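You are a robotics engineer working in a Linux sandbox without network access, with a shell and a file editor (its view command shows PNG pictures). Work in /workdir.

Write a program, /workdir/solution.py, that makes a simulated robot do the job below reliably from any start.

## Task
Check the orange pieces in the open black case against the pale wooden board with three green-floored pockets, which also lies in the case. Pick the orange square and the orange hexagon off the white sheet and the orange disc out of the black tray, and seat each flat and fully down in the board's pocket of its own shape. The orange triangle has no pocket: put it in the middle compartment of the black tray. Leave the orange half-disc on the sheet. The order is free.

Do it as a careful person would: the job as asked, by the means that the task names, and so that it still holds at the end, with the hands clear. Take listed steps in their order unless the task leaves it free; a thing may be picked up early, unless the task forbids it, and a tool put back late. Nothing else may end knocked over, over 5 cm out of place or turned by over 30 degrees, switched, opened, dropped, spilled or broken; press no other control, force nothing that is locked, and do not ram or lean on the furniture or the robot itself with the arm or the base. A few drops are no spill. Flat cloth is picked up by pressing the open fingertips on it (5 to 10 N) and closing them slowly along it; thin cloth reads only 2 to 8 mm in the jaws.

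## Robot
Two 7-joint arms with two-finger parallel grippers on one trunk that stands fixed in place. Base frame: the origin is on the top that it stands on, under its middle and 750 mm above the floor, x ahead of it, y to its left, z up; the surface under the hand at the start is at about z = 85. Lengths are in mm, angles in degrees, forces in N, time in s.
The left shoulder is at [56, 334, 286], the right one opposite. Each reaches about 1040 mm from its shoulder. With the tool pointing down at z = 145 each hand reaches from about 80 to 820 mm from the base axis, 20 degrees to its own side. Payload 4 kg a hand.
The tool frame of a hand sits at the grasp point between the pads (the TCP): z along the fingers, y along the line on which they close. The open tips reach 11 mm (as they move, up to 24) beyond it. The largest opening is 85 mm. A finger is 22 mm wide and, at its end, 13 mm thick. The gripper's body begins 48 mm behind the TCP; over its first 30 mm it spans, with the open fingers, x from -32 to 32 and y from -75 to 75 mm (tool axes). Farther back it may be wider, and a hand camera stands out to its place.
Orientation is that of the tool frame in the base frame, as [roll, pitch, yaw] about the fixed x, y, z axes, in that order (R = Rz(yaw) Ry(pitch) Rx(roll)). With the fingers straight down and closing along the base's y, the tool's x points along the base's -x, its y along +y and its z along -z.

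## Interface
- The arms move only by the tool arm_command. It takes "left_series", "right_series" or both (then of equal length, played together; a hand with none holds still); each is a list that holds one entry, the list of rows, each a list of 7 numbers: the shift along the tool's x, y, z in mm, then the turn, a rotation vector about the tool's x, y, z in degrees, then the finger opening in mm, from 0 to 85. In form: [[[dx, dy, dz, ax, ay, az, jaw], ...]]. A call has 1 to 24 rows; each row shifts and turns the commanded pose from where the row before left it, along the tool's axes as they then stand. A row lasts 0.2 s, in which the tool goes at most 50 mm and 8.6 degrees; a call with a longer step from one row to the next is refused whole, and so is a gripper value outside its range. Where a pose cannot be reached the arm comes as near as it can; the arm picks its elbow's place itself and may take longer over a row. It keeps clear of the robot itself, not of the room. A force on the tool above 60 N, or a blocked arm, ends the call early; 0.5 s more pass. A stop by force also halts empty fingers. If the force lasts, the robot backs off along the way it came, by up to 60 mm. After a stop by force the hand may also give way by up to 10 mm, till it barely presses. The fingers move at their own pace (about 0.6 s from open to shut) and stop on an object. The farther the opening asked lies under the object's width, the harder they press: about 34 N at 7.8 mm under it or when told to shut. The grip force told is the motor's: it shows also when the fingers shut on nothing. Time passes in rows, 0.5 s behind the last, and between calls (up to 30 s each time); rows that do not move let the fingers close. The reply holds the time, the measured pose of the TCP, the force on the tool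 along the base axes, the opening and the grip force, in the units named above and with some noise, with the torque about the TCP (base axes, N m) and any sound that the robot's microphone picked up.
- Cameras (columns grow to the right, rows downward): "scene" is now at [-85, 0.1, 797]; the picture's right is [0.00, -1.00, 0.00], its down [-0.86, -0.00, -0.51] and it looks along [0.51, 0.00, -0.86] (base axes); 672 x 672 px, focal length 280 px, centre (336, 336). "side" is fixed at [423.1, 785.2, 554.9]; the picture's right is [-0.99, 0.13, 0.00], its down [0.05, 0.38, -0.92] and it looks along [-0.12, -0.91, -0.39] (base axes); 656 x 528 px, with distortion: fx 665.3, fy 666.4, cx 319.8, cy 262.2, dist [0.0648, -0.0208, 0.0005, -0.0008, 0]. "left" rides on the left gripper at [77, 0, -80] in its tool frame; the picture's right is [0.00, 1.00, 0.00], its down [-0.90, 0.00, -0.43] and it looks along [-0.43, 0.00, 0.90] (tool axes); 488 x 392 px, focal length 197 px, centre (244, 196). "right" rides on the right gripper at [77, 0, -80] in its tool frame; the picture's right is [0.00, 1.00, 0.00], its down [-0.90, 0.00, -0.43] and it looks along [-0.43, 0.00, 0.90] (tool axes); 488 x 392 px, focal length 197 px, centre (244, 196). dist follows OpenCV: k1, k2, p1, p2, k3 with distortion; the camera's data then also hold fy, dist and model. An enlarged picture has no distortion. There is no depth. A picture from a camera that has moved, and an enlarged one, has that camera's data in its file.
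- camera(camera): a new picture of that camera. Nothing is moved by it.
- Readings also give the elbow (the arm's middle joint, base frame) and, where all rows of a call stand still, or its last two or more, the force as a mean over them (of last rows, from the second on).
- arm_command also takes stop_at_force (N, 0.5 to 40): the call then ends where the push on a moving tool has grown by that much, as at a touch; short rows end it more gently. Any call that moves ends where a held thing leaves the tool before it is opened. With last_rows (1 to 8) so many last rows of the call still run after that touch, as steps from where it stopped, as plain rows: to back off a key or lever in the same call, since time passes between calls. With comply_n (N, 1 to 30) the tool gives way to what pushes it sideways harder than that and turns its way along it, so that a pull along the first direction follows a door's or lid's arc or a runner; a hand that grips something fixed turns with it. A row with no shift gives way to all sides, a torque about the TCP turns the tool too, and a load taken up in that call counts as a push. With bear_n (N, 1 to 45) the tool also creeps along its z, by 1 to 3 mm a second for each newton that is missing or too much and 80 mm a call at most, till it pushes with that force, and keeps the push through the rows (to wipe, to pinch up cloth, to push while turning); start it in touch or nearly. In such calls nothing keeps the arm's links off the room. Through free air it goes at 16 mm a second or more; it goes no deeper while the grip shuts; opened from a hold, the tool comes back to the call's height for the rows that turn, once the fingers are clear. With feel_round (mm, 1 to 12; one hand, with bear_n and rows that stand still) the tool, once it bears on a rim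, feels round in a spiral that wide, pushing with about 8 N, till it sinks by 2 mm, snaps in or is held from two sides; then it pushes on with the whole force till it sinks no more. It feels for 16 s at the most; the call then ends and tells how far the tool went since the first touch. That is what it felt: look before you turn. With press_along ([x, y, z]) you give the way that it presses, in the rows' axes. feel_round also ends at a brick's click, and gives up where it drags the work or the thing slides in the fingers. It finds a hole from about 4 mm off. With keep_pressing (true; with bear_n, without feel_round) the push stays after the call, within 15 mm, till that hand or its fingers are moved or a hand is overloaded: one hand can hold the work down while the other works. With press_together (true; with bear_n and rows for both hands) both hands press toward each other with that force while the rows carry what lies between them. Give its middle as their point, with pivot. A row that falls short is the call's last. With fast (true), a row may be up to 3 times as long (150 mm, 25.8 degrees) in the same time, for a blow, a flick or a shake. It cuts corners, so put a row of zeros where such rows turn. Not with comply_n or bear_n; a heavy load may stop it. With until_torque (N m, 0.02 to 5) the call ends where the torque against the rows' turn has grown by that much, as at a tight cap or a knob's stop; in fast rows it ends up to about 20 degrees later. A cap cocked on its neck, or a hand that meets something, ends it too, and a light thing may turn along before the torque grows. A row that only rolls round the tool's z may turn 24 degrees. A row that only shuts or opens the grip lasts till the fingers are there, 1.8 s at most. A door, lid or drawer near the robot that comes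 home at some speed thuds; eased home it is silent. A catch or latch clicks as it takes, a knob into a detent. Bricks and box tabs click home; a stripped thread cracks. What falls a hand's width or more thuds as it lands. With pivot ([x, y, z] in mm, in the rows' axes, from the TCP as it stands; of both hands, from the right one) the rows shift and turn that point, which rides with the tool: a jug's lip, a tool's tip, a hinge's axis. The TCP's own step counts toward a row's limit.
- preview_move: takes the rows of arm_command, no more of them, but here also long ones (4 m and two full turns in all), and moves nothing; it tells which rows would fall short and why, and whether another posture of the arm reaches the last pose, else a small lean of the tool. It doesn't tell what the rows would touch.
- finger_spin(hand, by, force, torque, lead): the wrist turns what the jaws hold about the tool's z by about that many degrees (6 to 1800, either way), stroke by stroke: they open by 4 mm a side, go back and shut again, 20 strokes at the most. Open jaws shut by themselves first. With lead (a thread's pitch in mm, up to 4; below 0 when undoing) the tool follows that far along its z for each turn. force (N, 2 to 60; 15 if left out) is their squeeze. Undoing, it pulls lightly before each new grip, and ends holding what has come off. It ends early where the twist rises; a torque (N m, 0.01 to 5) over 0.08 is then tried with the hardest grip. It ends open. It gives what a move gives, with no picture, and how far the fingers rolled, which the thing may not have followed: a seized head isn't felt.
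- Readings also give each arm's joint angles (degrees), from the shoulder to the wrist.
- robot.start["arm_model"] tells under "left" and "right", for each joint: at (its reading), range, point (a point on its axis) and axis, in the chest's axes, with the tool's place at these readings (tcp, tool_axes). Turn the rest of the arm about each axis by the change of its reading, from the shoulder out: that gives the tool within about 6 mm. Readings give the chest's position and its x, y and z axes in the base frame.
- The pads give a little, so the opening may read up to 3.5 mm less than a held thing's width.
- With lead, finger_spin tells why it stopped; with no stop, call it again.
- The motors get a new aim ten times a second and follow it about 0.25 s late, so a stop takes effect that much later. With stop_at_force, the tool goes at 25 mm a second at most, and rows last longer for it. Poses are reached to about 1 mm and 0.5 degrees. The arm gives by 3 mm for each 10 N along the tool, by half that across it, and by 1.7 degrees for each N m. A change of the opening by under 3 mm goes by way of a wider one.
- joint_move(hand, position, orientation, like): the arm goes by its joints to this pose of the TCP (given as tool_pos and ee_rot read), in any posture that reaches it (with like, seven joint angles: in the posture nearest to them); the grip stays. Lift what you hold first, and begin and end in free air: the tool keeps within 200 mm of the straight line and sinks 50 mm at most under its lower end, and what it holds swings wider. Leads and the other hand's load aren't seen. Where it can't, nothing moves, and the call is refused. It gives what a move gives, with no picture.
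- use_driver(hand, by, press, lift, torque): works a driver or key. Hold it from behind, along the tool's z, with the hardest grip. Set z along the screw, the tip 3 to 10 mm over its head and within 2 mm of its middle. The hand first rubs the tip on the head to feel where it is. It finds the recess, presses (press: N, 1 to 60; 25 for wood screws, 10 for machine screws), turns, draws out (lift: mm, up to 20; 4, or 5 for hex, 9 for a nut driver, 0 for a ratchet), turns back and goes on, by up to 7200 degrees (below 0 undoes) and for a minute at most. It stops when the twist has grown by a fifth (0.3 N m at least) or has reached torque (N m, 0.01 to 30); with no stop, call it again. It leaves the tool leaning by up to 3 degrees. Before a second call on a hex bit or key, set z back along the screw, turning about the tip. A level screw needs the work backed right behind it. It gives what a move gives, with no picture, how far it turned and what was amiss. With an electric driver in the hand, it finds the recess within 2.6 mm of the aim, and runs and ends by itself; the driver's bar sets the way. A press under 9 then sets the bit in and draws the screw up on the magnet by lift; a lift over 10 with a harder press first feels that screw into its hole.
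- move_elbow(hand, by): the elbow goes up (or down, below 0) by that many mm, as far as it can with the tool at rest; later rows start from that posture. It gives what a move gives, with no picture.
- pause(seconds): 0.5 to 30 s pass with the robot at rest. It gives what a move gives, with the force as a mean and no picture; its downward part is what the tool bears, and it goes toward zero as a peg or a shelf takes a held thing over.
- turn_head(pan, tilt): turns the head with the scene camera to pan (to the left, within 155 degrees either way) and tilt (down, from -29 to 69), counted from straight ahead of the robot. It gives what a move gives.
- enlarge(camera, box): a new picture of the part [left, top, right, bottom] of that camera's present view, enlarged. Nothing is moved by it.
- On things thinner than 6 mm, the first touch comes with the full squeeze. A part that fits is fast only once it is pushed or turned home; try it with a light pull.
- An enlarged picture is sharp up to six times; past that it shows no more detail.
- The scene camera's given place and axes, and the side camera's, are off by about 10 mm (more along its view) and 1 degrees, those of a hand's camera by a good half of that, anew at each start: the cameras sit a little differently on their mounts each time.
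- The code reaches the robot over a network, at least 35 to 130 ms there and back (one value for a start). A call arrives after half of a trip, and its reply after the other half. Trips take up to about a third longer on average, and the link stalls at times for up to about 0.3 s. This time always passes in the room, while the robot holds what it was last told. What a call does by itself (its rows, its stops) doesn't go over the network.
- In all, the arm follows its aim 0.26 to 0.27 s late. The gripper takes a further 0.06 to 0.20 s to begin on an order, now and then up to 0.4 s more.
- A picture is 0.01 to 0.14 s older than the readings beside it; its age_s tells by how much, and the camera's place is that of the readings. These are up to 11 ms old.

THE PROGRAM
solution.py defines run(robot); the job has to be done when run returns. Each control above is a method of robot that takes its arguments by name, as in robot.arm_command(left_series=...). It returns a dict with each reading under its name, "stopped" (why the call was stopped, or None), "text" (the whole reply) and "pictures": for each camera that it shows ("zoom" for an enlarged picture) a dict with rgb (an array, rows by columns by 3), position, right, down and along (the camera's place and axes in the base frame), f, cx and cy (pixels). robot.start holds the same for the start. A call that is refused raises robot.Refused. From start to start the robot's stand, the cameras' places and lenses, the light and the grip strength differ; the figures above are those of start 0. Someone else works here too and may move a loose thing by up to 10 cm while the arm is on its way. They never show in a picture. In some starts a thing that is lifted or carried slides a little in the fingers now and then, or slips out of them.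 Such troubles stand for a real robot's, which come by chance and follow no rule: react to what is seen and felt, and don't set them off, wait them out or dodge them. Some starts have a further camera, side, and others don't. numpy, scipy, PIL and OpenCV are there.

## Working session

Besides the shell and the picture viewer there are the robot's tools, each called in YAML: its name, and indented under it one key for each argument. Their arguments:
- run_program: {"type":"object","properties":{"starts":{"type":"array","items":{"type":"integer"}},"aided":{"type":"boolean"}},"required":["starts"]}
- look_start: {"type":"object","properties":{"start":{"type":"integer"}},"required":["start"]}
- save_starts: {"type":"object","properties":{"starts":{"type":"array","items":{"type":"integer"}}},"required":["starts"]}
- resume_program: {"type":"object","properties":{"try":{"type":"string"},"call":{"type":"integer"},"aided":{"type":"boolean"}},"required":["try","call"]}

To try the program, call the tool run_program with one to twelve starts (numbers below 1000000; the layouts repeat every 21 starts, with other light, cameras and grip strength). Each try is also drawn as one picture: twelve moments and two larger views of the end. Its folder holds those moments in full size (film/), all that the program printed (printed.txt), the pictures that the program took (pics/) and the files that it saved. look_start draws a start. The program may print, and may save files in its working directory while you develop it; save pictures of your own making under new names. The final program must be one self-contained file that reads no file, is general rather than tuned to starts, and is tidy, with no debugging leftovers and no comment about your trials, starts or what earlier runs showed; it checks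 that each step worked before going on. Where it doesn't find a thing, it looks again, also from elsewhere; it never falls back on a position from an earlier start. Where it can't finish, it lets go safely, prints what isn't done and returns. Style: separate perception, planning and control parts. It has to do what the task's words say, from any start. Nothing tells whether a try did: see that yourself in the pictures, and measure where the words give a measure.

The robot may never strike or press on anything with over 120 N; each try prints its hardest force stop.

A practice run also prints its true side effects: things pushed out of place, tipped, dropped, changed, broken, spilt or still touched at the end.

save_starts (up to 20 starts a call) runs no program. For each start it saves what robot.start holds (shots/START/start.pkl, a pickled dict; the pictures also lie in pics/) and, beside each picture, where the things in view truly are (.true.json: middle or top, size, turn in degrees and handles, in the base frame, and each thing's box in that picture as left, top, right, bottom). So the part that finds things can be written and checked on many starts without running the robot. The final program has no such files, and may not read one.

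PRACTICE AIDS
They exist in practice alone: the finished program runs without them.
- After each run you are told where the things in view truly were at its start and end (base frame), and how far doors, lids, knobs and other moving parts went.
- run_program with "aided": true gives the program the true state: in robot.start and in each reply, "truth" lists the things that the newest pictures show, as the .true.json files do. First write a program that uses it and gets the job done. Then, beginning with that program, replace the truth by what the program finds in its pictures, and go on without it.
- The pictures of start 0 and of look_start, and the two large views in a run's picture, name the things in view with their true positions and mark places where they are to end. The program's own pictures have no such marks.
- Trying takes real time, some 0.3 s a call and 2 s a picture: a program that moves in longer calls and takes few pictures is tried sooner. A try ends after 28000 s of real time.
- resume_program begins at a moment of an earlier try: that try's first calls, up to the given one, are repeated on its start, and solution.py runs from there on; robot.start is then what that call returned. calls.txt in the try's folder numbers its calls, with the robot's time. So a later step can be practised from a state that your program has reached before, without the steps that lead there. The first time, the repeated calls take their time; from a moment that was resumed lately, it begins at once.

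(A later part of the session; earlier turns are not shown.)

```bash
cd /workdir && cat src/c_planning.py
```

```text
# ==================================================================================================
# Planning
# ==================================================================================================

class Trouble(Exception):
    """A step did not work out; the job looks again and decides anew."""


@dataclass(frozen=True)
class Aim:
    """A pose of the tool. `heading` is where its camera side faces; with a positive `lean` the
    wrist leans to that side. The fingers close along a level line."""
    at: np.ndarray
    heading: float
    lean: float = 0.0

    @classmethod
    def of(cls, pose):
        heading = np.degrees(np.arctan2(pose.axes[0, 1], -pose.axes[1, 1]))
        return cls(pose.at, 280 + wrap(heading - 280), -np.degrees(np.arcsin(pose.axes[2, 0])))

    @property
    def pose(self):
        axes = rotation(UP * self.heading) @ np.diag([1, -1, -1]) @ rotation((0, -self.lean, 0))
        return Pose(self.at, axes)

    def shifted(self, by):
        return replace(self, at=self.at + by)

    def at_height(self, z):
        return replace(self, at=np.array([*self.at[:2], z]))

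    def towards(self, other, share):
        return Aim(self.at + (other.at - self.at) * share,
                   self.heading + (other.heading - self.heading) * share,
                   self.lean + (other.lean - self.lean) * share)

    def steps_to(self, other, shift, turn):
        """Even steps to the other aim, none longer than `shift` or turning more than `turn`."""
        count = max(np.linalg.norm(other.at - self.at) / shift,
                    np.hypot(other.heading - self.heading, other.lean - self.lean) / turn)
        return [self.towards(other, share) for share in np.linspace(0, 1, int(count) + 2)[1:]]


class Arm:
    """An arm's kinematics, and its links as balls."""
    SHOULDER, ELBOW, WRIST = 1, 3, 5

    def __init__(self, start, hand):
        model = start["arm_model"][hand]
        chest = Pose(start["chest position"], np.transpose(start["chest axes"]))
        self.zero = np.array(model["at"])
        self.range = np.array(model["range"])
        self.points = chest.place(model["point"])
        axes = np.array(model["axis"]) @ chest.axes.T
        self.axes = axes / np.linalg.norm(axes, axis=1, keepdims=True)
        self.tool = chest @ Pose(model["tcp"], np.transpose(model["tool_axes"]))

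    def frames(self, joints):
        """The tool's pose, and a point and the axis of each joint."""
        turned, shift, points, axes = np.eye(3), np.zeros(3), [], []
        for point, axis, angle in zip(self.points, self.axes, joints - self.zero):
            points.append(turned @ point + shift)
            axes.append(turned @ axis)
            turned = turned @ rotation(axis * angle)
            shift = points[-1] - turned @ point
        return Pose(shift, turned) @ self.tool, np.array(points), np.array(axes)

    def _swivel(self, points):
        """How far the elbow is swung from straight up to the left, and which way it swings on."""
        line = points[self.WRIST] - points[self.SHOULDER]
        line /= np.linalg.norm(line)
        left = np.cross(UP, line)
        left /= np.linalg.norm(left)
        elbow = points[self.ELBOW] - points[self.SHOULDER]
        swing = np.cross(elbow, line)
        return np.degrees(np.arctan2(elbow @ left, elbow @ np.cross(line, left))), swing / (swing @ swing)

    def swivel(self, joints):
        return self._swivel(self.frames(joints)[1])[0]

    def solve(self, joints, target, swivel=None, rounds=2):
        """The nearest joint angles that reach a nearby pose, if given with this swing of the elbow."""
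        for _ in range(rounds):
            tool, points, axes = self.frames(joints)
            jacobian = np.r_[np.cross(axes, tool.at - points).T / 300, axes.T]
            error = np.r_[(target.at - tool.at) / 300, cv2.Rodrigues(target.axes @ tool.axes.T)[0][:, 0]]
            if swivel is not None:
                angle, swing = self._swivel(points)
                row = np.cross(axes, points[self.ELBOW] - points) @ swing * (np.arange(7) < self.ELBOW)
                jacobian, error = np.r_[jacobian, [row]], np.r_[error, np.radians(swivel - angle)]
            damped = jacobian @ jacobian.T + 1e-5 * np.eye(len(error))
            joints = joints + np.clip(np.degrees(jacobian.T @ np.linalg.solve(damped, error)), -25, 25)
        return joints

    def follow(self, joints, aims, swivel=None):
        """The postures that the arm takes as the tool passes through the aims."""
        postures = []
        for aim in aims:
            joints = self.solve(joints, aim.pose, swivel)
            postures.append(joints)
        return postures

    def leeway(self, postures):
        """The least angle left to a joint's limit."""
        return float(min(np.min(postures - self.range[:, 0]), np.min(self.range[:, 1] - postures)))

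    def balls(self, postures):
        """The centres of the balls in each posture, and their radii."""
        shares, centres = np.linspace(0, 1, 9)[:, None], []
        for joints in postures:
            tool, points, _ = self.frames(joints)
            shoulder, elbow, wrist = points[[self.SHOULDER, self.ELBOW, self.WRIST]]
            centres.append(np.r_[(shoulder + elbow)[None] / 2, elbow + shares * (wrist - elbow),
                                 tool.place(HAND_BALLS[:, :3])])
        return np.array(centres), np.r_[60, 68, 60, 52, 48, 48, 48, 50, 55, 62, HAND_BALLS[:, 3]]


@dataclass
class Scene:
    """Where things were last seen."""
    sheet: Pose
    board: Pose = None
    tray: Pose = None
    pieces: dict = field(default_factory=dict)

    def solids(self, without=None):
        """Everything that the robot must keep clear of."""
        solids = [part.carried_by(self.sheet) for part in TALL_PARTS + LOW_PARTS]
        solids.append(Prism(self.sheet, SHEET, -SHEET_HEIGHT, 0))
        solids.append(Prism(self.sheet, CASE_INSIDE, -90, -SHEET_HEIGHT))
        solids.append(Prism(self.sheet, Outline.rectangle(3000, 3000), -200, -80))
        if self.board:
            solids.append(Prism(self.board, BOARD, -BOARD_HEIGHT, 0))
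        if self.tray:
            solids += [Prism(self.tray, wall, -TRAY_HEIGHT, 0) for wall in TRAY_WALLS]
        else:
            solids.append(Prism(self.sheet, BEHIND_SHEET, -3, TRAY_HEIGHT))
        return solids + [Prism(pose, kind.outline, -THICKNESS, 0)
                         for kind, pose in self.pieces.items() if kind != without]

    def surface(self, points, margin=0.0):
        """The height of the deck, the sheet, the board's top or the tray's floor under each point."""
        heights = np.full(np.shape(points)[:-1], self.sheet.at[2] - SHEET_HEIGHT)
        for pose, outline, depth in (self.sheet, SHEET, 0), (self.tray, TRAY, TRAY_DEPTH), (self.board, BOARD, 0):
            if pose:
                heights = np.where(outline.distance(pose.local(points)) < margin, pose.at[2] - depth, heights)
        return heights

    def overhang(self, kind, pose):
        """How far a piece reaches beyond the pocket or compartment that it belongs in."""
        frame, outline = (self.board, POCKETS[kind]) if kind.pocket else (self.tray, COMPARTMENTS[1])
        return float(outline.distance(frame.local(pose.place(kind.outline.ring()))).max())

    def in_place(self, kind):
        """Whether a piece was last seen where it belongs, and right down."""
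        pose = self.pieces.get(kind)
        if pose is None:
            return False
        if not kind.pocket:
            return self.overhang(kind, pose) < 1.5 and pose.at[2] < self.tray.at[2] - 8
        height = pose.at[2] - THICKNESS - (self.board.at[2] - POCKET_DEPTH)
        return self.overhang(kind, pose) < 0.7 and pose.tilt < 3 and height < 1.3

    def goal(self, kind):
        if kind.pocket:
            return Spot(self.board @ Pose((0, kind.pocket_y, 0)), kind.period)
        return Spot(self.tray @ Pose(-UP * TRAY_DEPTH))


@dataclass
class Spot:
    """Where a piece is to be brought down. With a period, its turn has to match the pose's."""
    pose: Pose
    period: float = 0.0


def clearance(solids, points, radii=0.0, enough=60.0):
    """The least distance, up to `enough`, between the solids and one or more sets of points or balls."""
    points = points.reshape(-1, *points.shape[-2:])
    middles = points.mean(axis=1)
    extent = np.max(np.linalg.norm(points - middles[:, None], axis=2) + radii)
    for solid in solids:
        close = solid.distance(middles) - extent < enough
        if close.any():
            enough = min(enough, float(np.min(solid.distance(points[close]) - radii)))
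    return enough


def nearby(solids, point, reach):
    return [solid for solid in solids if solid.distance(point) < reach]


@dataclass
class Load:
    """A piece in the hand: its pose in the tool's frame."""
    kind: Kind
    pose: Pose

    def points(self):
        corners = self.kind.outline.corners
        corners = np.r_[corners, (corners + np.roll(corners, 1, axis=0)) / 2][::1 + len(corners) // 12]
        return self.pose.place(np.c_[corners, np.full(len(corners), -THICKNESS)])


@dataclass
class Grasp:
    """A way to take a piece. The fingers come down `offset` beside its middle, with `spare` room."""
    kind: Kind
    piece: Pose
    heading: float
    lean: float
    offset: float = 0.0
    spare: float = 10.0

    def __post_init__(self):
        corners = self.piece.place(self.kind.outline.ring())
        along = (corners - self.piece.at) @ direction(self.heading - 90)
        self.width, self.middle = float(np.ptp(along)), (along.max() + along.min()) / 2
        self.opening = self.width + self.spare
        sides = along < along.min() + 1.5, along > along.max() - 1.5
        self.top = min(corners[side, 2].mean() for side in sides)

    def moved_to(self, piece):
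        turn = wrap(piece.yaw - self.piece.yaw, self.kind.period) if self.kind.period else 0.0
        return replace(self, piece=piece, heading=self.heading + turn)

    def aim(self, level):
        """The tool's aim at which the shut fingertips reach down to this level."""
        lean = np.radians(self.lean)
        # Leaning pads hold with their low corner, so the piece's middle goes near that corner.
        inset = min(PAD_HALF_WIDTH, 1.5 / max(abs(np.tan(lean)), 1e-6))
        hold = np.sign(lean) * (PAD_HALF_WIDTH - inset) * np.cos(lean) - tip_reach(self.width) * np.sin(lean)
        at = self.piece.at + direction(self.heading - 90) * (self.middle + self.offset) - direction(self.heading) * hold
        return Aim(np.array([*at[:2], level + tip_depth(self.width, self.lean)]), self.heading, self.lean)


TIP_LIFT, RELEASE = 0.8, 8.0
LEANS = (0, -10, 10, -15, 15, -20, 20, -25)
SWIVEL = 80.0
HEADINGS = (160.0, 375.0)
ARM_MARGIN, TIP_MARGIN, JOINT_MARGIN = 15.0, 3.0, 6.0
EASY_POSTURE = np.array([-30.0, 70.0, -95.0, 110.0, 70.0, 85.0, 95.0])


class Planner:
    """Chooses grasps and routes that keep the whole arm clear of the scene."""

    def __init__(self, arm, scene):
        self.arm = arm
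        self.scene = scene

    def hub(self, aim):
        """The aim moved over the bare deck beside the sheet, where the arm has room to turn."""
        return replace(aim, at=self.scene.sheet.place((-20, 160, 60)))

    def posture(self, aim):
        """The joint angles for an aim with the elbow swung out, or None if it is out of reach."""
        start = Aim.of(self.arm.frames(EASY_POSTURE)[0])
        joints = self.arm.follow(EASY_POSTURE, start.steps_to(aim, 90, 30) + [aim], SWIVEL)[-1]
        reached = np.linalg.norm(self.arm.frames(joints)[0].at - aim.at) < 1
        return joints if reached and self.arm.leeway(joints) > JOINT_MARGIN + 3 else None

    def arm_room(self, postures, solids):
        return clearance(solids, *self.arm.balls(postures))

    def aim_room(self, aim, solids):
        joints = self.posture(aim)
        return -np.inf if joints is None else self.arm_room([joints], solids)

    @staticmethod
    def tip_points(gap, load):
        return np.r_[finger_points(gap), load.points()] if load else finger_points(gap)

    def hover(self, aim, gap, load=None, room=TIP_MARGIN + 3, without=None):
        """The lowest aim straight above this one at which fingers and load are clear of all."""
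        solids = nearby(self.scene.solids(without), aim.at, 130)
        points = aim.pose.place(self.tip_points(gap, load))
        rise = next((z for z in range(0, 120, 2) if clearance(solids, points + UP * z) >= room), 120)
        return aim.shifted(UP * rise)

    def viewpoints(self, point, views):
        """Aims with room from which the hand camera sees the point. A view is a heading, a lean
        and the point's place in the tool's frame."""
        solids = self.scene.solids()
        for heading, lean, in_tool in views:
            aim = Aim(point - Aim(np.zeros(3), heading, lean).pose.place(in_tool), heading, lean)
            if self.aim_room(aim, solids) > 2 * ARM_MARGIN:
                yield aim

    # ---- routes

    def route(self, joints, goal, gap, load=None):
        """The stops of a clear way to the goal. Before each leg the elbow is swung back out."""
        start = Aim.of(self.arm.frames(joints)[0])
        halfway, low = start.towards(goal, 0.5), min(start.at[2], goal.at[2])
        out_first, out_last = self._outwards(start), self._outwards(goal)
        detours = [[], [out_last], [out_first], [out_first, out_last], [self.hub(halfway)],
                   [self.hub(start), self.hub(goal)], [out_first, self.hub(halfway), out_last]]
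        needed = min(ARM_MARGIN, self.arm_room([joints], self.scene.solids()) - 1)
        best = (-np.inf, None)
        for detour in detours:
            stops = self._steps(start, [aim.at_height(low) for aim in detour] + [goal], 240, 60)
            stops = [self.hover(aim, gap, load) for aim in stops[:-1]] + [goal]
            room, posture = np.inf, joints
            for stop in stops:
                if room > best[0]:
                    leg_room, _, posture = self.leg(self.elbow_out(posture), stop, gap, load)
                    room = min(room, leg_room)
            if room >= needed:
                return stops
            best = max(best, (room, stops), key=lambda option: option[0])
        if best[0] < min(needed, ARM_MARGIN / 2):
            raise Trouble("no clear way for the arm")
        return best[1]

    def _outwards(self, aim):
        """The aim moved so that the wrist draws away from the ring light."""
        away = (aim.pose.place(-300 * UP) - self.scene.sheet.at) * [1, 1, 0]
        return aim.shifted(70 * away / np.linalg.norm(away))

    def leg(self, joints, goal, gap, load):
        """The best of a straight, a low and a high way: the arm's room, the corners, the end posture."""
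        start = Aim.of(self.arm.frames(joints)[0])
        solids, points = self.scene.solids(), self.tip_points(gap, load)
        ends = clearance(solids, np.array([aim.pose.place(points) for aim in (start, goal)]))
        families = [[[goal]]] + [
            ([start.at_height(z), goal.at_height(z), goal] for z in np.arange(level, level + 80, 4))
            for level in sorted((start.at[2], goal.at[2]))]
        best = (-np.inf, None, joints)
        for family in families:
            corners = next((corners for corners in family if self._tip_room(start, corners, points, solids)
                            >= min(TIP_MARGIN, ends - 0.5)), None)
            if corners and best[0] < ARM_MARGIN + 10:
                postures = np.array(self.arm.follow(joints, self._steps(start, corners, 20, 7)))
                if self.arm.leeway(postures) >= min(JOINT_MARGIN, self.arm.leeway(joints) - 1):
                    option = (self.arm_room(postures, solids), corners, postures[-1])
                    best = option if option[0] > best[0] + 1 else best
        return best

    @staticmethod
    def _steps(start, corners, shift, turn):
        return [step for a, b in zip([start, *corners], corners) for step in a.steps_to(b, shift, turn)]

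    def _tip_room(self, start, corners, points, solids):
        swept = np.array([aim.pose.place(points) for aim in self._steps(start, corners, 10, 8)])
        return clearance(solids, swept, enough=TIP_MARGIN)

    def elbow_out(self, joints):
        """The posture with the elbow back at its usual swing, if that is worth doing and safe."""
        tool, swivel, postures = self.arm.frames(joints)[0], self.arm.swivel(joints), [joints]
        if abs(swivel - SWIVEL) < 8:
            return joints
        for angle in np.linspace(swivel, SWIVEL, 7)[1:]:
            postures.append(self.arm.solve(postures[-1], tool, angle))
        solids = self.scene.solids()
        needed = min(ARM_MARGIN, self.arm_room([joints], solids) - 1)
        safe = self.arm_room(postures, solids) >= needed and self.arm.leeway(np.array(postures)) > 3
        return postures[-1] if safe else joints

    def elbow_change(self, joints):
        """By how much the elbow rises as it swings back out."""
        before, after = (self.arm.frames(q)[1][Arm.ELBOW, 2] for q in (joints, self.elbow_out(joints)))
        return float(after - before)

    def unfolding(self, joints):
        """Postures to pass through, joint by joint, from any start to the working posture."""
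        high = self.posture(Aim(self.scene.sheet.place((-10, 190, 180)), 230, -12))
        if high is None:
            raise Trouble("the case is out of the arm's reach")

        def upright(turn):
            return np.array([turn, 0, turn, 100, 0, 80, high[6]])

        ways = [[high], [upright(joints[0]), high], [upright(joints[0]), upright(high[0]), high]]
        solids, rooms = self.scene.solids(), []
        for way in ways:
            passed = np.vstack([np.linspace(a, b, 16) for a, b in zip([joints, *way], way)])
            strayed = np.ptp([self.arm.frames(q)[0].at for q in passed], axis=0).max()
            rooms.append(min(self.arm_room(passed, solids), 45) - max(strayed - 280, 0))
        if max(rooms) < min(ARM_MARGIN, self.arm_room([joints], solids) - 5):
            raise Trouble("no clear way to the working posture")
        return ways[int(np.argmax(rooms))]

    def parking(self, arm, joints):
        """The corners of a way that takes the idle right hand away from the case."""
        start = Aim.of(arm.frames(joints)[0])
        aside = min(start.at[1], self.scene.sheet.at[1] - 380)
        at = np.array([min(start.at[0], 500), aside, max(start.at[2], 380)])
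        before, after = (np.arctan2(*(point - arm.points[0])[1::-1]) for point in (start.at, at))
        goal = Aim(at, start.heading + np.degrees(after - before), start.lean)
        solids = self.scene.solids()

        def crowding(way):
            centres, radii = arm.balls(arm.follow(joints, self._steps(start, way, 15, 7)))
            rooms = np.min([(solid.distance(centres) - radii).min(axis=1) for solid in solids], axis=0)
            return np.exp(-rooms / 10).sum()

        escapes = [np.array(step) * 35 for step in itertools.product((0, 1, -1), (0, -1), (0, 1))]
        return min(([start.shifted(step), goal.shifted(step * [1, 0, 0])] for step in escapes), key=crowding)

    # ---- grasps and places

    def _standing_above(self, level, point, without):
        """The solids near a point that reach higher than the level."""
        return [solid for solid in nearby(self.scene.solids(without), point + UP * 25, 90)
                if solid.pose.place(solid.outline.ring(solid.high))[:, 2].max() > level + 0.5]

    @staticmethod
    def _finger_room(aim, gap, solids):
        """How far the fingers stay from the solids as they come down to the aim."""
        points = aim.pose.place(finger_points(gap))
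        return clearance(solids, np.r_[points, points + UP * 14], enough=10.0)

    def _crowding(self, aim, above, solids):
        """A cost that grows as the arm comes near things or its limits, at an aim and above it."""
        joints = self.posture(aim)
        if joints is None:
            return np.inf
        room = self.arm_room([joints, self.arm.solve(joints, above.pose)], solids)
        if room < ARM_MARGIN / 2:
            return np.inf
        return max(30 - room, 0) / 2 + 4 * max(ARM_MARGIN - room, 0) + max(20 - self.arm.leeway(joints), 0)

    def floor(self, grasp):
        """The level to which the fingertips can come down beside the piece, but not below it."""
        level = grasp.top - THICKNESS
        tips = np.array([finger_points(gap)[:TIP_COUNT] for gap in (grasp.width, grasp.opening)])
        tips = grasp.aim(level).pose.place(tips.reshape(-1, 3))
        return level + max(0.0, float(np.max(self.scene.surface(tips, 1.5) - tips[:, 2])))

    def _headings(self, kind, piece):
        """The headings at which the fingers close on two opposite sides or corners of a piece."""
        if piece.tilt > 18:
            first, turn = np.degrees(np.arctan2(piece.axes[1, 2], piece.axes[0, 2])), 180
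        elif kind.period:
            first, turn = piece.yaw + 90, np.gcd(kind.period, 180)
        else:
            first, turn = self.scene.tray.yaw, 15
        return [h for h in np.arange(first - 720, first + 720, turn) if HEADINGS[0] <= h <= HEADINGS[1]]

    def _grasps(self, kind, piece):
        """Ways to take a piece, each with a cost for how little room and hold the fingers have."""
        options, standing = [], {}
        for heading, lean in itertools.product(self._headings(kind, piece), LEANS):
            rated = []
            for spare, offset in [(10, 0), (7, 0), *itertools.product((7, 10), (-2, 2)), (6, -1), (6, 1)]:
                grasp = Grasp(kind, piece, heading, lean, offset, spare)
                floor = self.floor(grasp)
                if round(floor) not in standing:
                    standing[round(floor)] = self._standing_above(round(floor) + 1, piece.at, kind)
                room = self._finger_room(grasp.aim(floor), grasp.opening, standing[round(floor)])
                room, hold = min(room, spare / 2 - abs(offset) + 1), grasp.top - floor
                rated.append((6 * max(6 - room, 0) + 60 * max(0.5 - room, 0)
                              + (12 + abs(lean) / 2) * max(4.5 - hold, 0) + 200 * max(0.6 - hold, 0), grasp))
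                if room >= 6 or room < -8:
                    break
            cost, grasp = min(rated, key=lambda option: option[0])
            slant = abs(piece.axes[:, 2] @ direction(heading - 90))
            options.append((cost + 100 * slant + abs(lean) + abs(heading - 260) / 20, grasp))
        return sorted(options, key=lambda option: option[0])

    def choose_grasp(self, kind, failed):
        """The best grasp, preferably one with which the piece can go straight to its place."""
        piece, solids, best = self.scene.pieces[kind], self.scene.solids(kind), (300.0, None)
        for cost, grasp in self._grasps(kind, piece):
            if cost >= best[0]:
                break
            aim = grasp.aim(self.floor(grasp) + TIP_LIFT)
            cost += sum(25 if abs(grasp.lean - earlier.lean) < 1 else 10 for earlier in failed
                        if abs(grasp.heading - earlier.heading) < 10)
            cost += self._crowding(aim, self.hover(aim, grasp.opening, room=10), solids)
            if cost < best[0]:
                load = Load(kind, aim.pose.inverse() @ piece)
                cost += min(self.placement(load, self.scene.goal(kind), aim.heading, grasp.width)[0], 90)
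                best = min(best, (cost, grasp), key=lambda option: option[0])
        if best[1] is None:
            raise Trouble(f"no room to take the {kind.name}")
        return best[1]

    @staticmethod
    def place_aim(load, spot, heading):
        """The aim near this heading that brings the load down on the spot, as level as can be."""
        normal = load.pose.axes[:, 2]
        lean = float(np.clip(np.degrees(np.arctan2(-normal[0], -normal[2])), -28, 28))
        if spot.period:
            held = Aim(np.zeros(3), heading, lean).pose @ load.pose
            heading += wrap(spot.pose.yaw - held.yaw, spot.period)
        tool = Aim(np.zeros(3), heading, lean).pose
        middle = tool.place(load.pose.place(-UP * THICKNESS))
        return Aim(spot.pose.at - [*middle[:2], tool.place(load.points())[:, 2].min()], heading, lean)

    def placement(self, load, spot, heading, gap):
        """The best aim for bringing the load down on the spot, coming with this heading, and its cost."""
        solids, best = self.scene.solids(load.kind), (np.inf, None)
        standing = self._standing_above(spot.pose.at[2] + 1.5, spot.pose.at, load.kind)
        for option in np.arange(spot.pose.yaw - 360, 720, spot.period or 30):
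            aim = self.place_aim(load, spot, option)
            if HEADINGS[0] <= aim.heading <= HEADINGS[1]:
                room = self._finger_room(aim, gap + RELEASE, standing)
                cost = 4 * max(8 - room, 0) + 40 * max(1 - room, 0) + abs(aim.heading - heading) / 15
                if cost < best[0]:
                    cost += self._crowding(aim, self.hover(aim, gap, load, 10, load.kind), solids)
                    best = min(best, (cost, aim), key=lambda option: option[0])
        return best

    def free_spots(self, kind):
        """Spots on the sheet or the bare deck beside it for setting a piece down, the roomiest first."""
        points = self.scene.sheet.place([(x, y, 0) for x in (-80, -40, 0, 40) for y in (-40, 0, 40, 80, 165)])
        points[:, 2] = self.scene.surface(points)
        rooms = [clearance(self._standing_above(point[2] + 3, point, kind), point[None]) for point in points]
        return [Spot(Pose(points[i])) for i in np.argsort(rooms)[::-1] if rooms[i] > 35]
```

```bash
cd /workdir && cat src/d_control.py src/e_job.py; cat dev/build.sh dev/ed.py dev/ld.py; ls dev runs
```

```text
# ==================================================================================================
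# Control
# ==================================================================================================

OPEN = 85.0
MAX_ROWS = 24
TOUCH_FORCE, GUARD_FORCE = 3.0, 10.0


class Hand:
    """Moves one arm and keeps its latest readings."""

    def __init__(self, robot, name):
        self.robot = robot
        self.name = name
        self.reading = robot.start
        self.jaw = OPEN

    @property
    def pose(self):
        axes = Rotation.from_euler("xyz", self.reading[f"{self.name}_ee_rot"], degrees=True).as_matrix()
        return Pose(self.reading[f"{self.name}_tool_pos"], axes)

    @property
    def aim(self):
        return Aim.of(self.pose)

    @property
    def joints(self):
        return np.array(self.reading[f"{self.name}_joint angles"])

    @property
    def gap(self):
        return self.reading[f"{self.name}_finger_gap"]

    @property
    def holding(self):
        return self.gap > self.jaw + 3

    def _call(self, control, **arguments):
        """Calls a control; gives the reason why it was stopped, if it was."""
        try:
            self.reading = getattr(self.robot, control)(**arguments)
        except self.robot.Refused as refusal:
            raise Trouble(f"{control} was refused: {refusal}") from refusal
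        return self.reading["stopped"]

    def _play(self, poses, **options):
        """Takes the tool from where it is through the poses, one row each."""
        steps = [a.inverse() @ b for a, b in zip([self.pose, *poses], poses)]
        rows = [[*map(float, step.at), *map(float, rotation_vector(step.axes)), float(self.jaw)]
                for step in steps]
        for first in range(0, len(rows), MAX_ROWS):
            series = {f"{self.name}_series": [rows[first:first + MAX_ROWS]]}
            stopped = self._call("arm_command", **series, **options)
            if stopped:
                return stopped
        return None

    def follow(self, corners, pace=25.0, **options):
        """Goes along straight lines from corner to corner, easing in and out of each."""
        aims = []
        for a, b in zip([self.aim, *corners], corners):
            count = len(a.steps_to(b, pace, 5.0))
            ramp = np.minimum(np.arange(count + 2), np.arange(count + 2)[::-1]).clip(max=1) + 1.0
            if np.linalg.norm(b.at - a.at) + abs(b.heading - a.heading) + abs(b.lean - a.lean) > 0.1:
                aims += [a.towards(b, share) for share in np.cumsum(ramp) / ramp.sum()]
        stopped = self._play([aim.pose for aim in aims + corners[-1:]], **options)
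        if stopped:
            raise Trouble(f"the {self.name} arm was stopped: {stopped}")
        if np.linalg.norm(self.pose.at - corners[-1].at) > 8:
            raise Trouble(f"the {self.name} arm fell short of its aim")

    def shift(self, by, pace=4.0, **options):
        """Shifts the tool without turning it; gives the reason why it was stopped, if it was."""
        start, count = self.pose, int(np.linalg.norm(by) / pace) + 1
        return self._play([Pose(start.at + by * share, start.axes)
                           for share in np.linspace(0, 1, count + 1)[1:]], **options)

    def miss(self, aim):
        """How far the fingertips would have to shift to be where the aim puts them."""
        tip = UP * tip_reach(self.gap)
        return aim.pose.place(tip) - self.pose.place(tip)

    def settle(self, aim, tolerance):
        """Comes down on an aim until the fingertips are within the tolerance of it sideways."""
        self.follow([aim], 6.0, stop_at_force=GUARD_FORCE)
        for _ in range(8):
            miss = self.miss(aim)
            if np.hypot(*miss[:2]) < tolerance:
                return
            self.shift(miss)

    def touch_down(self, depth):
        """Lowers the tool until it touches; gives whether it did within this depth."""
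        return bool(self.shift(-UP * depth, 1.5, stop_at_force=TOUCH_FORCE))

    def grip(self, jaw):
        self.jaw = float(np.clip(jaw, 0, OPEN))
        self._play([self.pose])

    def raise_elbow(self, by):
        if self._call("move_elbow", hand=self.name, by=by):
            raise Trouble("the elbow was stopped")

    def take_posture(self, arm, goal):
        """Goes to a posture in stages, all joints turning evenly."""
        start = self.joints
        for joints in np.linspace(start, goal, int(np.abs(goal - start).max() / 45) + 2)[1:]:
            tool = arm.frames(joints)[0]
            angles = Rotation.from_matrix(tool.axes).as_euler("xyz", degrees=True)
            stopped = self._call("joint_move", hand=self.name, position=tool.at.tolist(),
                                 orientation=angles.tolist(), like=joints.tolist())
            if stopped or np.abs(self.joints - joints).max() > 30:
                raise Trouble(f"the arm did not reach its posture: {stopped}")


# ==================================================================================================
# The job
# ==================================================================================================

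# A view: the tool's heading and lean, and where in the tool's frame the thing looked at lies.
CALIBRATION_VIEWS = [(180, 0, (15, -50, 85)), (195, 16, (25, 0, 100)), (235, -12, (30, -45, 95)),
                     (270, 0, (35, -45, 100)), (270, -20, (35, 45, 105)), (300, -14, (30, -35, 90)),
                     (335, 0, (25, 35, 90))]
SURVEY_VIEWS = [(heading, lean, (25, 0, 130)) for lean in (-20, -10, 0)
                for heading in (270, 240, 300, 210, 330, 180)]
CLOSE_VIEWS = [(heading, lean, (25, aside, 85)) for lean in (-20, 0, -30, 15) for aside in (-40, 40)
               for heading in (270, 225, 315, 180, 350)]
SQUEEZE = 8.0
ROUNDS, TRIES_PER_PIECE = 24, 7


class Job:
    """Looks, plans and moves until every piece is seen in its place."""

    def __init__(self, robot):
        self.robot = robot
        self.hand = Hand(robot, "left")
        self.arm = Arm(robot.start, "left")
        self.cameras = Cameras(robot, self.hand.pose)
        self.scene = self.planner = self.load = None
        self.tried = {kind: [] for kind in TO_MOVE}

    # ---- moving

    def swing_elbow_out(self):
        change = self.planner.elbow_change(self.hand.joints)
        if change:
            self.hand.raise_elbow(change)

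    def travel(self, goal):
        hand = self.hand
        for stop in self.planner.route(hand.joints, goal, hand.gap, self.load):
            self.swing_elbow_out()
            room, corners, _ = self.planner.leg(hand.joints, stop, hand.gap, self.load)
            if not corners:
                raise Trouble("no clear way for the hand")
            hand.follow(corners)

    def rise(self, room):
        """Draws the hand straight up until fingers and load are this far from everything."""
        above = self.planner.hover(self.hand.aim, self.hand.gap, self.load, room)
        if above.at[2] > self.hand.pose.at[2] + 1:
            self.hand.follow([above], 8.0)

    # ---- looking

    def picture(self, pose, outline, margin):
        return self.cameras.hand_picture(self.hand.pose, pose.place(outline.frame(margin)))

    def pictures_of(self, pose, outline, margin, views, count):
        """Pictures of a place from viewpoints well apart, each taken when it is asked for."""
        taken = []
        for aim in self.planner.viewpoints(pose.at, views):
            eye = (aim.pose @ self.cameras.in_tool).at
            if len(taken) < count and all(np.linalg.norm(eye - earlier) > 70 for earlier in taken):
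                self.travel(aim)
                taken.append(eye)
                yield self.picture(pose, outline, margin)

    def find_case(self):
        for pan, tilt in (None, None), (0, 55), (30, 55), (-30, 55), (0, 35), (60, 50), (-60, 50):
            if pan is not None:
                self.robot.turn_head(pan=pan, tilt=tilt)
            picture = self.cameras.scene()
            ahead = picture.camera.at + picture.camera.axes[:, 2] * (DECK_Z - picture.camera.at[2]) / picture.camera.axes[2, 2]
            board = find_board(picture, ahead, 400)
            sheet = board and find_sheet(picture, board.at, 250)
            if sheet:
                return Scene(sheet, board)
        raise Trouble("the case with its board and sheet was not found")

    def update_sheet(self, picture):
        rough = find_sheet(picture, self.scene.sheet.at, 40)
        if rough:
            sheet, support = fit_face([picture], SHEET_FACE, rough, 0.02, 0.01, (7, 4, 2))
            self.scene.sheet = sheet if support > 0.3 else self.scene.sheet
            note("sheet", sheet.at, sheet.yaw, support)

    def update_board(self, pictures):
        """Measures the board's pose, searching for it if it has been moved; gives whether it was seen."""
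        board, support = fit_face(pictures, BOARD_FACE, self.scene.board, 0.02)
        if support < 0.3:
            rough = find_board(pictures[-1], self.scene.board.at, 130)
            if rough:
                rough.at[2] = self.scene.board.at[2]
                board, support = fit_face(pictures[-1:], BOARD_FACE, rough, 0.02)
        note("board", board.at, board.yaw, support)
        if support >= 0.3:
            self.scene.board = board
        return support >= 0.3

    def calibrate_camera(self):
        for _ in range(3):
            shots = []
            for aim in self.planner.viewpoints(self.scene.board.at, CALIBRATION_VIEWS):
                self.travel(aim)
                shots.append(self.cameras.hand_shot(self.hand.pose, self.scene.board.place(BOARD.frame(15))))
            mount, board, supports = calibrate(shots, self.scene.board)
            note("cal", mount, board.at, board.yaw, np.array(supports))
            if sum(support > 0.6 for support in supports) >= max(3, len(shots) - 1):
                self.cameras.mount, self.scene.board = mount, board
                return
            self.scene.board = find_board(self.cameras.scene(), self.scene.sheet.at, 300) or self.scene.board
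        raise Trouble("the hand camera's pictures of the board do not agree")

    def get_ready(self):
        self.scene = self.find_case()
        self.planner = Planner(self.arm, self.scene)
        for posture in self.planner.unfolding(self.hand.joints):
            self.hand.take_posture(self.arm, posture)
        self.update_sheet(self.picture(self.scene.sheet, SHEET, 50))
        right = Hand(self.robot, "right")
        right.follow(self.planner.parking(Arm(self.robot.start, "right"), right.joints), 15.0)
        self.calibrate_camera()

    def survey(self):
        """Finds the board, the tray and the pieces anew."""
        scene = self.scene
        self.hand.grip(OPEN)
        pictures = list(self.pictures_of(scene.board, BOARD, 25, SURVEY_VIEWS, 2))
        if not self.update_board(pictures):
            scene.board = find_board(self.cameras.scene(), scene.sheet.at, 300) or scene.board
            raise Trouble("the board is not where it was")
        pictures += self.pictures_of(scene.sheet, SHEET, 25, SURVEY_VIEWS, 1)
        self.update_sheet(pictures[-1])
        behind = scene.tray or scene.sheet @ Pose([*BEHIND_SHEET.corners.mean(axis=0), TRAY_HEIGHT - SHEET_HEIGHT])
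        for picture in self.pictures_of(behind, TRAY, 45, SURVEY_VIEWS, 3):
            pictures.append(picture)
            tray = find_tray(picture, behind, 60)
            if tray:
                scene.tray = tray
                note("tray", tray.at, tray.yaw)
                break
        else:
            raise Trouble("the tray was not found")
        scene.pieces, patches = find_pieces(pictures, scene.sheet.place(UP * THICKNESS), 290)
        self.look_for_missing(patches)
        for kind, pose in scene.pieces.items():
            note(" ", kind.name, pose.at, pose.yaw, pose.tilt, kind in TO_MOVE and scene.in_place(kind))

    def missing(self):
        return [kind for kind in TO_MOVE if kind not in self.scene.pieces]

    def look_for_missing(self, patches):
        """Looks closely at unexplained orange patches, then over the rest of the case."""
        scene = self.scene
        self.inspect(patches)
        for x, y in (-100, 220), (100, 200), (-100, -90), (100, -80), (-250, 40):
            if self.missing():
                area = scene.sheet @ Pose((x, y, THICKNESS))
                for picture in self.pictures_of(area, SHEET, 60, SURVEY_VIEWS, 1):
                    self.inspect([middle for middle, _ in orange_patches(picture, area.at, 200)])

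    def inspect(self, patches):
        scene, seen = self.scene, []
        for middle in patches:
            known = seen + [pose.at for pose in scene.pieces.values()]
            if self.missing() and all(level_distance(middle, other) > 18 for other in known):
                seen.append(middle)
                pictures = list(self.pictures_of(Pose(middle), SQUARE.outline, 25, CLOSE_VIEWS, 3))
                level = find_pieces(pictures, middle, 50)[0]
                for kind in self.missing():
                    pose = level.get(kind) or (len(pictures) > 1 and find_leaning_piece(pictures, kind, middle))
                    if pose:
                        scene.pieces[kind] = pose
                        break

    def look_at(self, kind, pose, height, tilt):
        """A close look at a piece that should be at about this pose."""
        picture = self.picture(pose, kind.outline, 14)
        pose, support = fit_face([picture], PIECE_FACES[kind], pose, height, tilt, (5, 3, 2, 1))
        note("   look", kind.name, pose.at, pose.yaw, pose.tilt, support)
        if support < 0.55:
            raise Trouble(f"the {kind.name} is not where it was expected")
        return pose

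    def look_at_load(self):
        load, tool = self.load, self.hand.pose
        if not self.hand.holding:
            raise Trouble(f"the {load.kind.name} is not in the hand")
        load.pose = tool.inverse() @ self.look_at(load.kind, tool @ load.pose, 1.0, 5.0)

    # ---- taking and putting

    def pick(self, kind):
        hand, planner = self.hand, self.planner
        grasp = planner.choose_grasp(kind, self.tried[kind])
        self.tried[kind].append(grasp)
        note("GRASP", kind.name, grasp.heading, grasp.lean, grasp.offset, grasp.spare)
        self.travel(planner.hover(grasp.aim(planner.floor(grasp)), grasp.opening, room=10))
        self.swing_elbow_out()
        hand.grip(grasp.opening)
        grasp = grasp.moved_to(self.look_at(kind, grasp.piece, 0.2, 0.5))
        floor = planner.floor(grasp)
        hand.settle(grasp.aim(floor + 4), 0.8)
        if hand.touch_down(8):
            note("   floor", floor, hand.pose.at[2] - tip_depth(hand.gap, hand.aim.lean), hand.miss(grasp.aim(floor)))
            floor = hand.pose.at[2] - tip_depth(hand.gap, hand.aim.lean)
        if grasp.top - floor < 0.5:
            raise Trouble(f"the fingers did not get down beside the {kind.name}")
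        level = floor + min(TIP_LIFT, (grasp.top - floor) / 5)
        hand.shift(UP * (grasp.aim(level).at[2] - hand.pose.at[2]))
        hand.grip(grasp.width - SQUEEZE)
        note("   gap", hand.gap, grasp.width, hand.reading["left_force"], hand.miss(grasp.aim(level)))
        if not hand.holding or hand.gap > grasp.width + 3:
            raise Trouble(f"the fingers did not get hold of the {kind.name}")
        held = hand.pose.inverse() @ self.scene.pieces.pop(kind)
        held = hand.pose.inverse() @ grasp.piece
        held.at[1] = -grasp.middle
        self.load = Load(kind, held)
        self.rise(10)
        self.look_at_load()

    def bring_over(self, spot):
        """Carries the load to just above a spot; gives the aim for setting it down, or None."""
        hand, planner = self.hand, self.planner
        _, aim = planner.placement(self.load, spot, hand.aim.heading, hand.gap)
        if aim:
            self.travel(planner.hover(aim, hand.gap, self.load, 7))
            self.swing_elbow_out()
            self.look_at_load()
        return aim

    def let_go(self):
        """Opens the fingers a little and draws the hand up; gives where the load was."""
        kind, pose = self.load.kind, self.hand.pose @ self.load.pose
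        self.hand.grip(self.hand.gap + RELEASE)
        self.load, self.scene.pieces[kind] = None, pose
        self.rise(12)
        return pose

    def put(self):
        """Lowers the load into its pocket or compartment, and lets go once it is seen to be over it."""
        hand, scene, kind = self.hand, self.scene, self.load.kind
        planned = None
        for _ in range(6):
            aim = planned and self.planner.place_aim(self.load, scene.goal(kind), planned.heading)
            if not aim or np.linalg.norm(aim.at - planned.at) > 8 or abs(aim.lean - planned.lean) > 3:
                planned = self.bring_over(scene.goal(kind))
                if not planned:
                    break
                if kind.pocket and not self.update_board([self.picture(scene.board, BOARD, 0)]):
                    raise Trouble("the board is not where it was")
                continue
            if kind.pocket and (aim.pose @ self.load.pose).tilt > 9:
                break
            hand.settle(aim.shifted(UP * 3), 0.5 if kind.pocket else 1.5)
            touched = hand.touch_down(12)
            self.look_at_load()
            pose = hand.pose @ self.load.pose
            note("   down", touched, hand.miss(aim), scene.overhang(kind, pose))
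            if touched and scene.overhang(kind, pose) < -0.25 and hand.miss(aim)[2] > -7:
                self.let_go()
                pose = pose.nudged([0, 0, -2.5 if kind.pocket else 0, 0, 0, 0])
                scene.pieces[kind] = self.look_at(kind, pose, 1.5, 3.0)
                if not scene.in_place(kind):
                    raise Trouble(f"the {kind.name} did not settle in its place")
                return
            self.rise(7)
        raise Trouble(f"the {kind.name} cannot be put in its place as it is held")

    def set_down(self):
        """Lays the load on a free spot or, failing that, on whatever is under it."""
        try:
            self.rise(7)
            for spot in self.planner.free_spots(self.load.kind):
                _, aim = self.planner.placement(self.load, spot, self.hand.aim.heading, self.hand.gap)
                if aim:
                    self.travel(self.planner.hover(aim, self.hand.gap, self.load, 7))
                    break
        except Trouble as trouble:
            print(f"While setting down: {trouble}.")
        if self.hand.holding:
            self.hand.touch_down(120)
        self.let_go()

    def recover(self):
        """Leaves the hand empty and clear of everything."""
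        try:
            if self.load and self.hand.holding:
                self.set_down()
            elif self.hand.holding:
                self.hand.grip(self.hand.gap + RELEASE)
            self.load = None
            self.rise(15)
        except Trouble as trouble:
            print(f"While getting clear: {trouble}.")

    # ---- the whole

    def sort_pieces(self):
        """Works in rounds, each from a new survey. Gives the pieces not in place at the last one."""
        undone = list(TO_MOVE)
        for _ in range(ROUNDS):
            try:
                self.survey()
                undone = [kind for kind in TO_MOVE if not self.scene.in_place(kind)]
                feasible = [kind for kind in undone
                            if kind in self.scene.pieces and len(self.tried[kind]) < TRIES_PER_PIECE]
                if not feasible:
                    break
                for kind in sorted(feasible, key=lambda kind: len(self.tried[kind]) // 2):
                    self.pick(kind)
                    self.put()
            except Trouble as trouble:
                print(f"Looking again: {trouble}.")
                self.recover()
        return undone


def note(*items):
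    with np.printoptions(precision=1, suppress=True, linewidth=200):
        print(*(round(item, 2) if isinstance(item, float) else item for item in items))


def run(robot):
    job = Job(robot)
    try:
        job.get_ready()
    except Trouble as trouble:
        print(f"Not done: no piece was moved, as {trouble}.")
        return
    undone = job.sort_pieces()
    if undone:
        print("Not done:", ", ".join(kind.name for kind in undone), "not in place.")
    else:
        print("Done: all four pieces are in place.")
#!/bin/sh
cd /workdir; cat src/[a-e]_*.py > final.py; if [ "$1" = final ]; then cp final.py solution.py; else cat final.py dev/hook.py $1 > solution.py; fi; python3 -c "import solution"
A,B,C,D,J=['/workdir/src/'+x for x in ('a_geometry.py','b_perception.py','c_planning.py','d_control.py','e_job.py')]
def sub(path, a, b, n=1):
    s=open(path).read(); assert s.count(a)>=1, (path,a); s=s.replace(a,b,n); open(path,'w').write(s)
def between(path, a, b, new):
    s=open(path).read(); i=s.index(a); j=s.index(b,i+1) if b else len(s); open(path,'w').write(s[:i]+new+s[j:])
import sys,pickle,numpy as np,cv2,os,types
sys.path.insert(0,'/workdir')
from final import *
import final as F
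np.set_printoptions(precision=2,suppress=True,linewidth=200)
def toolpose(st): return Pose(st['left_tool_pos'],Rotation.from_euler('xyz',st['left_ee_rot'],degrees=True).as_matrix())
NAMES={'square piece':SQUARE,'disc piece':DISC,'hexagon piece':HEXAGON,'triangle piece':TRIANGLE,'semicircle piece':HALF_DISC}
def load(r):
    d=pickle.load(open(f'/workdir/runs/{r}/out.pkl','rb'))
    cams=Cameras(types.SimpleNamespace(start=d['start']),toolpose(d['start']))
    d['T']=[toolpose(p['state']) for p in d['pics']]
    d['S']=d['pics']; ci=[i for i,p in enumerate(d['S']) if 'calibrate' in p['tag'] and p['cam']!='scene'][:7]
    cams.offset=reading_offset([d['S'][i] for i in ci],[d['T'][i] for i in ci])
    f=f'/workdir/runs/{r}/mount3.pkl'
    if not os.path.exists(f):
        shots=[p for p in d['S'] if 'calibrate' in p['tag']][:7]
        b=find_board(Picture(shots[0]),[250,30],200)
        m,b,s=calibrate(shots,b); pickle.dump((m,b.at,b.axes),open(f,'wb')); print('cal',m,b.at,b.yaw,np.array(s))
    m,at,ax=pickle.load(open(f,'rb'))
    d['mount'],d['board']=m,Pose(at-cams.offset,ax); cams.mount=m; d['cams']=cams
    d['P']=[cams.corrected(p,T,p['state']['left_finger_gap']) if p['cam']!='scene' else Picture(p) for p,T in zip(d['S'],d['T'])]
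    return d
def truth(p): return {NAMES[t['name']]:t for t in p['truth'] or [] if t['name'] in NAMES}
def tpose(k,t):
    yaw=t['yaw']+{SQUARE:0,DISC:0,HEXAGON:90,TRIANGLE:180,HALF_DISC:90}[k]
    P=Pose.level(np.array(t['centre'])+[0,0,2],yaw)
    if k==TRIANGLE: P=P@Pose((5.35,0,0))
    return P
dev:
ba.py
build.sh
cmd.py
e1.py
e2.py
e3.py
ed.py
hook.py
kin.py
kin0.py
ld.py
lg.py
lib.py
lid.py
mont.py
servo.py
t1.py
t10.py
t2.py
t3.py
t4.py
t5.py
t6.py
t7.py
t8.py
t9.py

runs:
002_start6
003_start0
004_start3
005_start1
006_start0
007_start0
008_start0
008_start2
```

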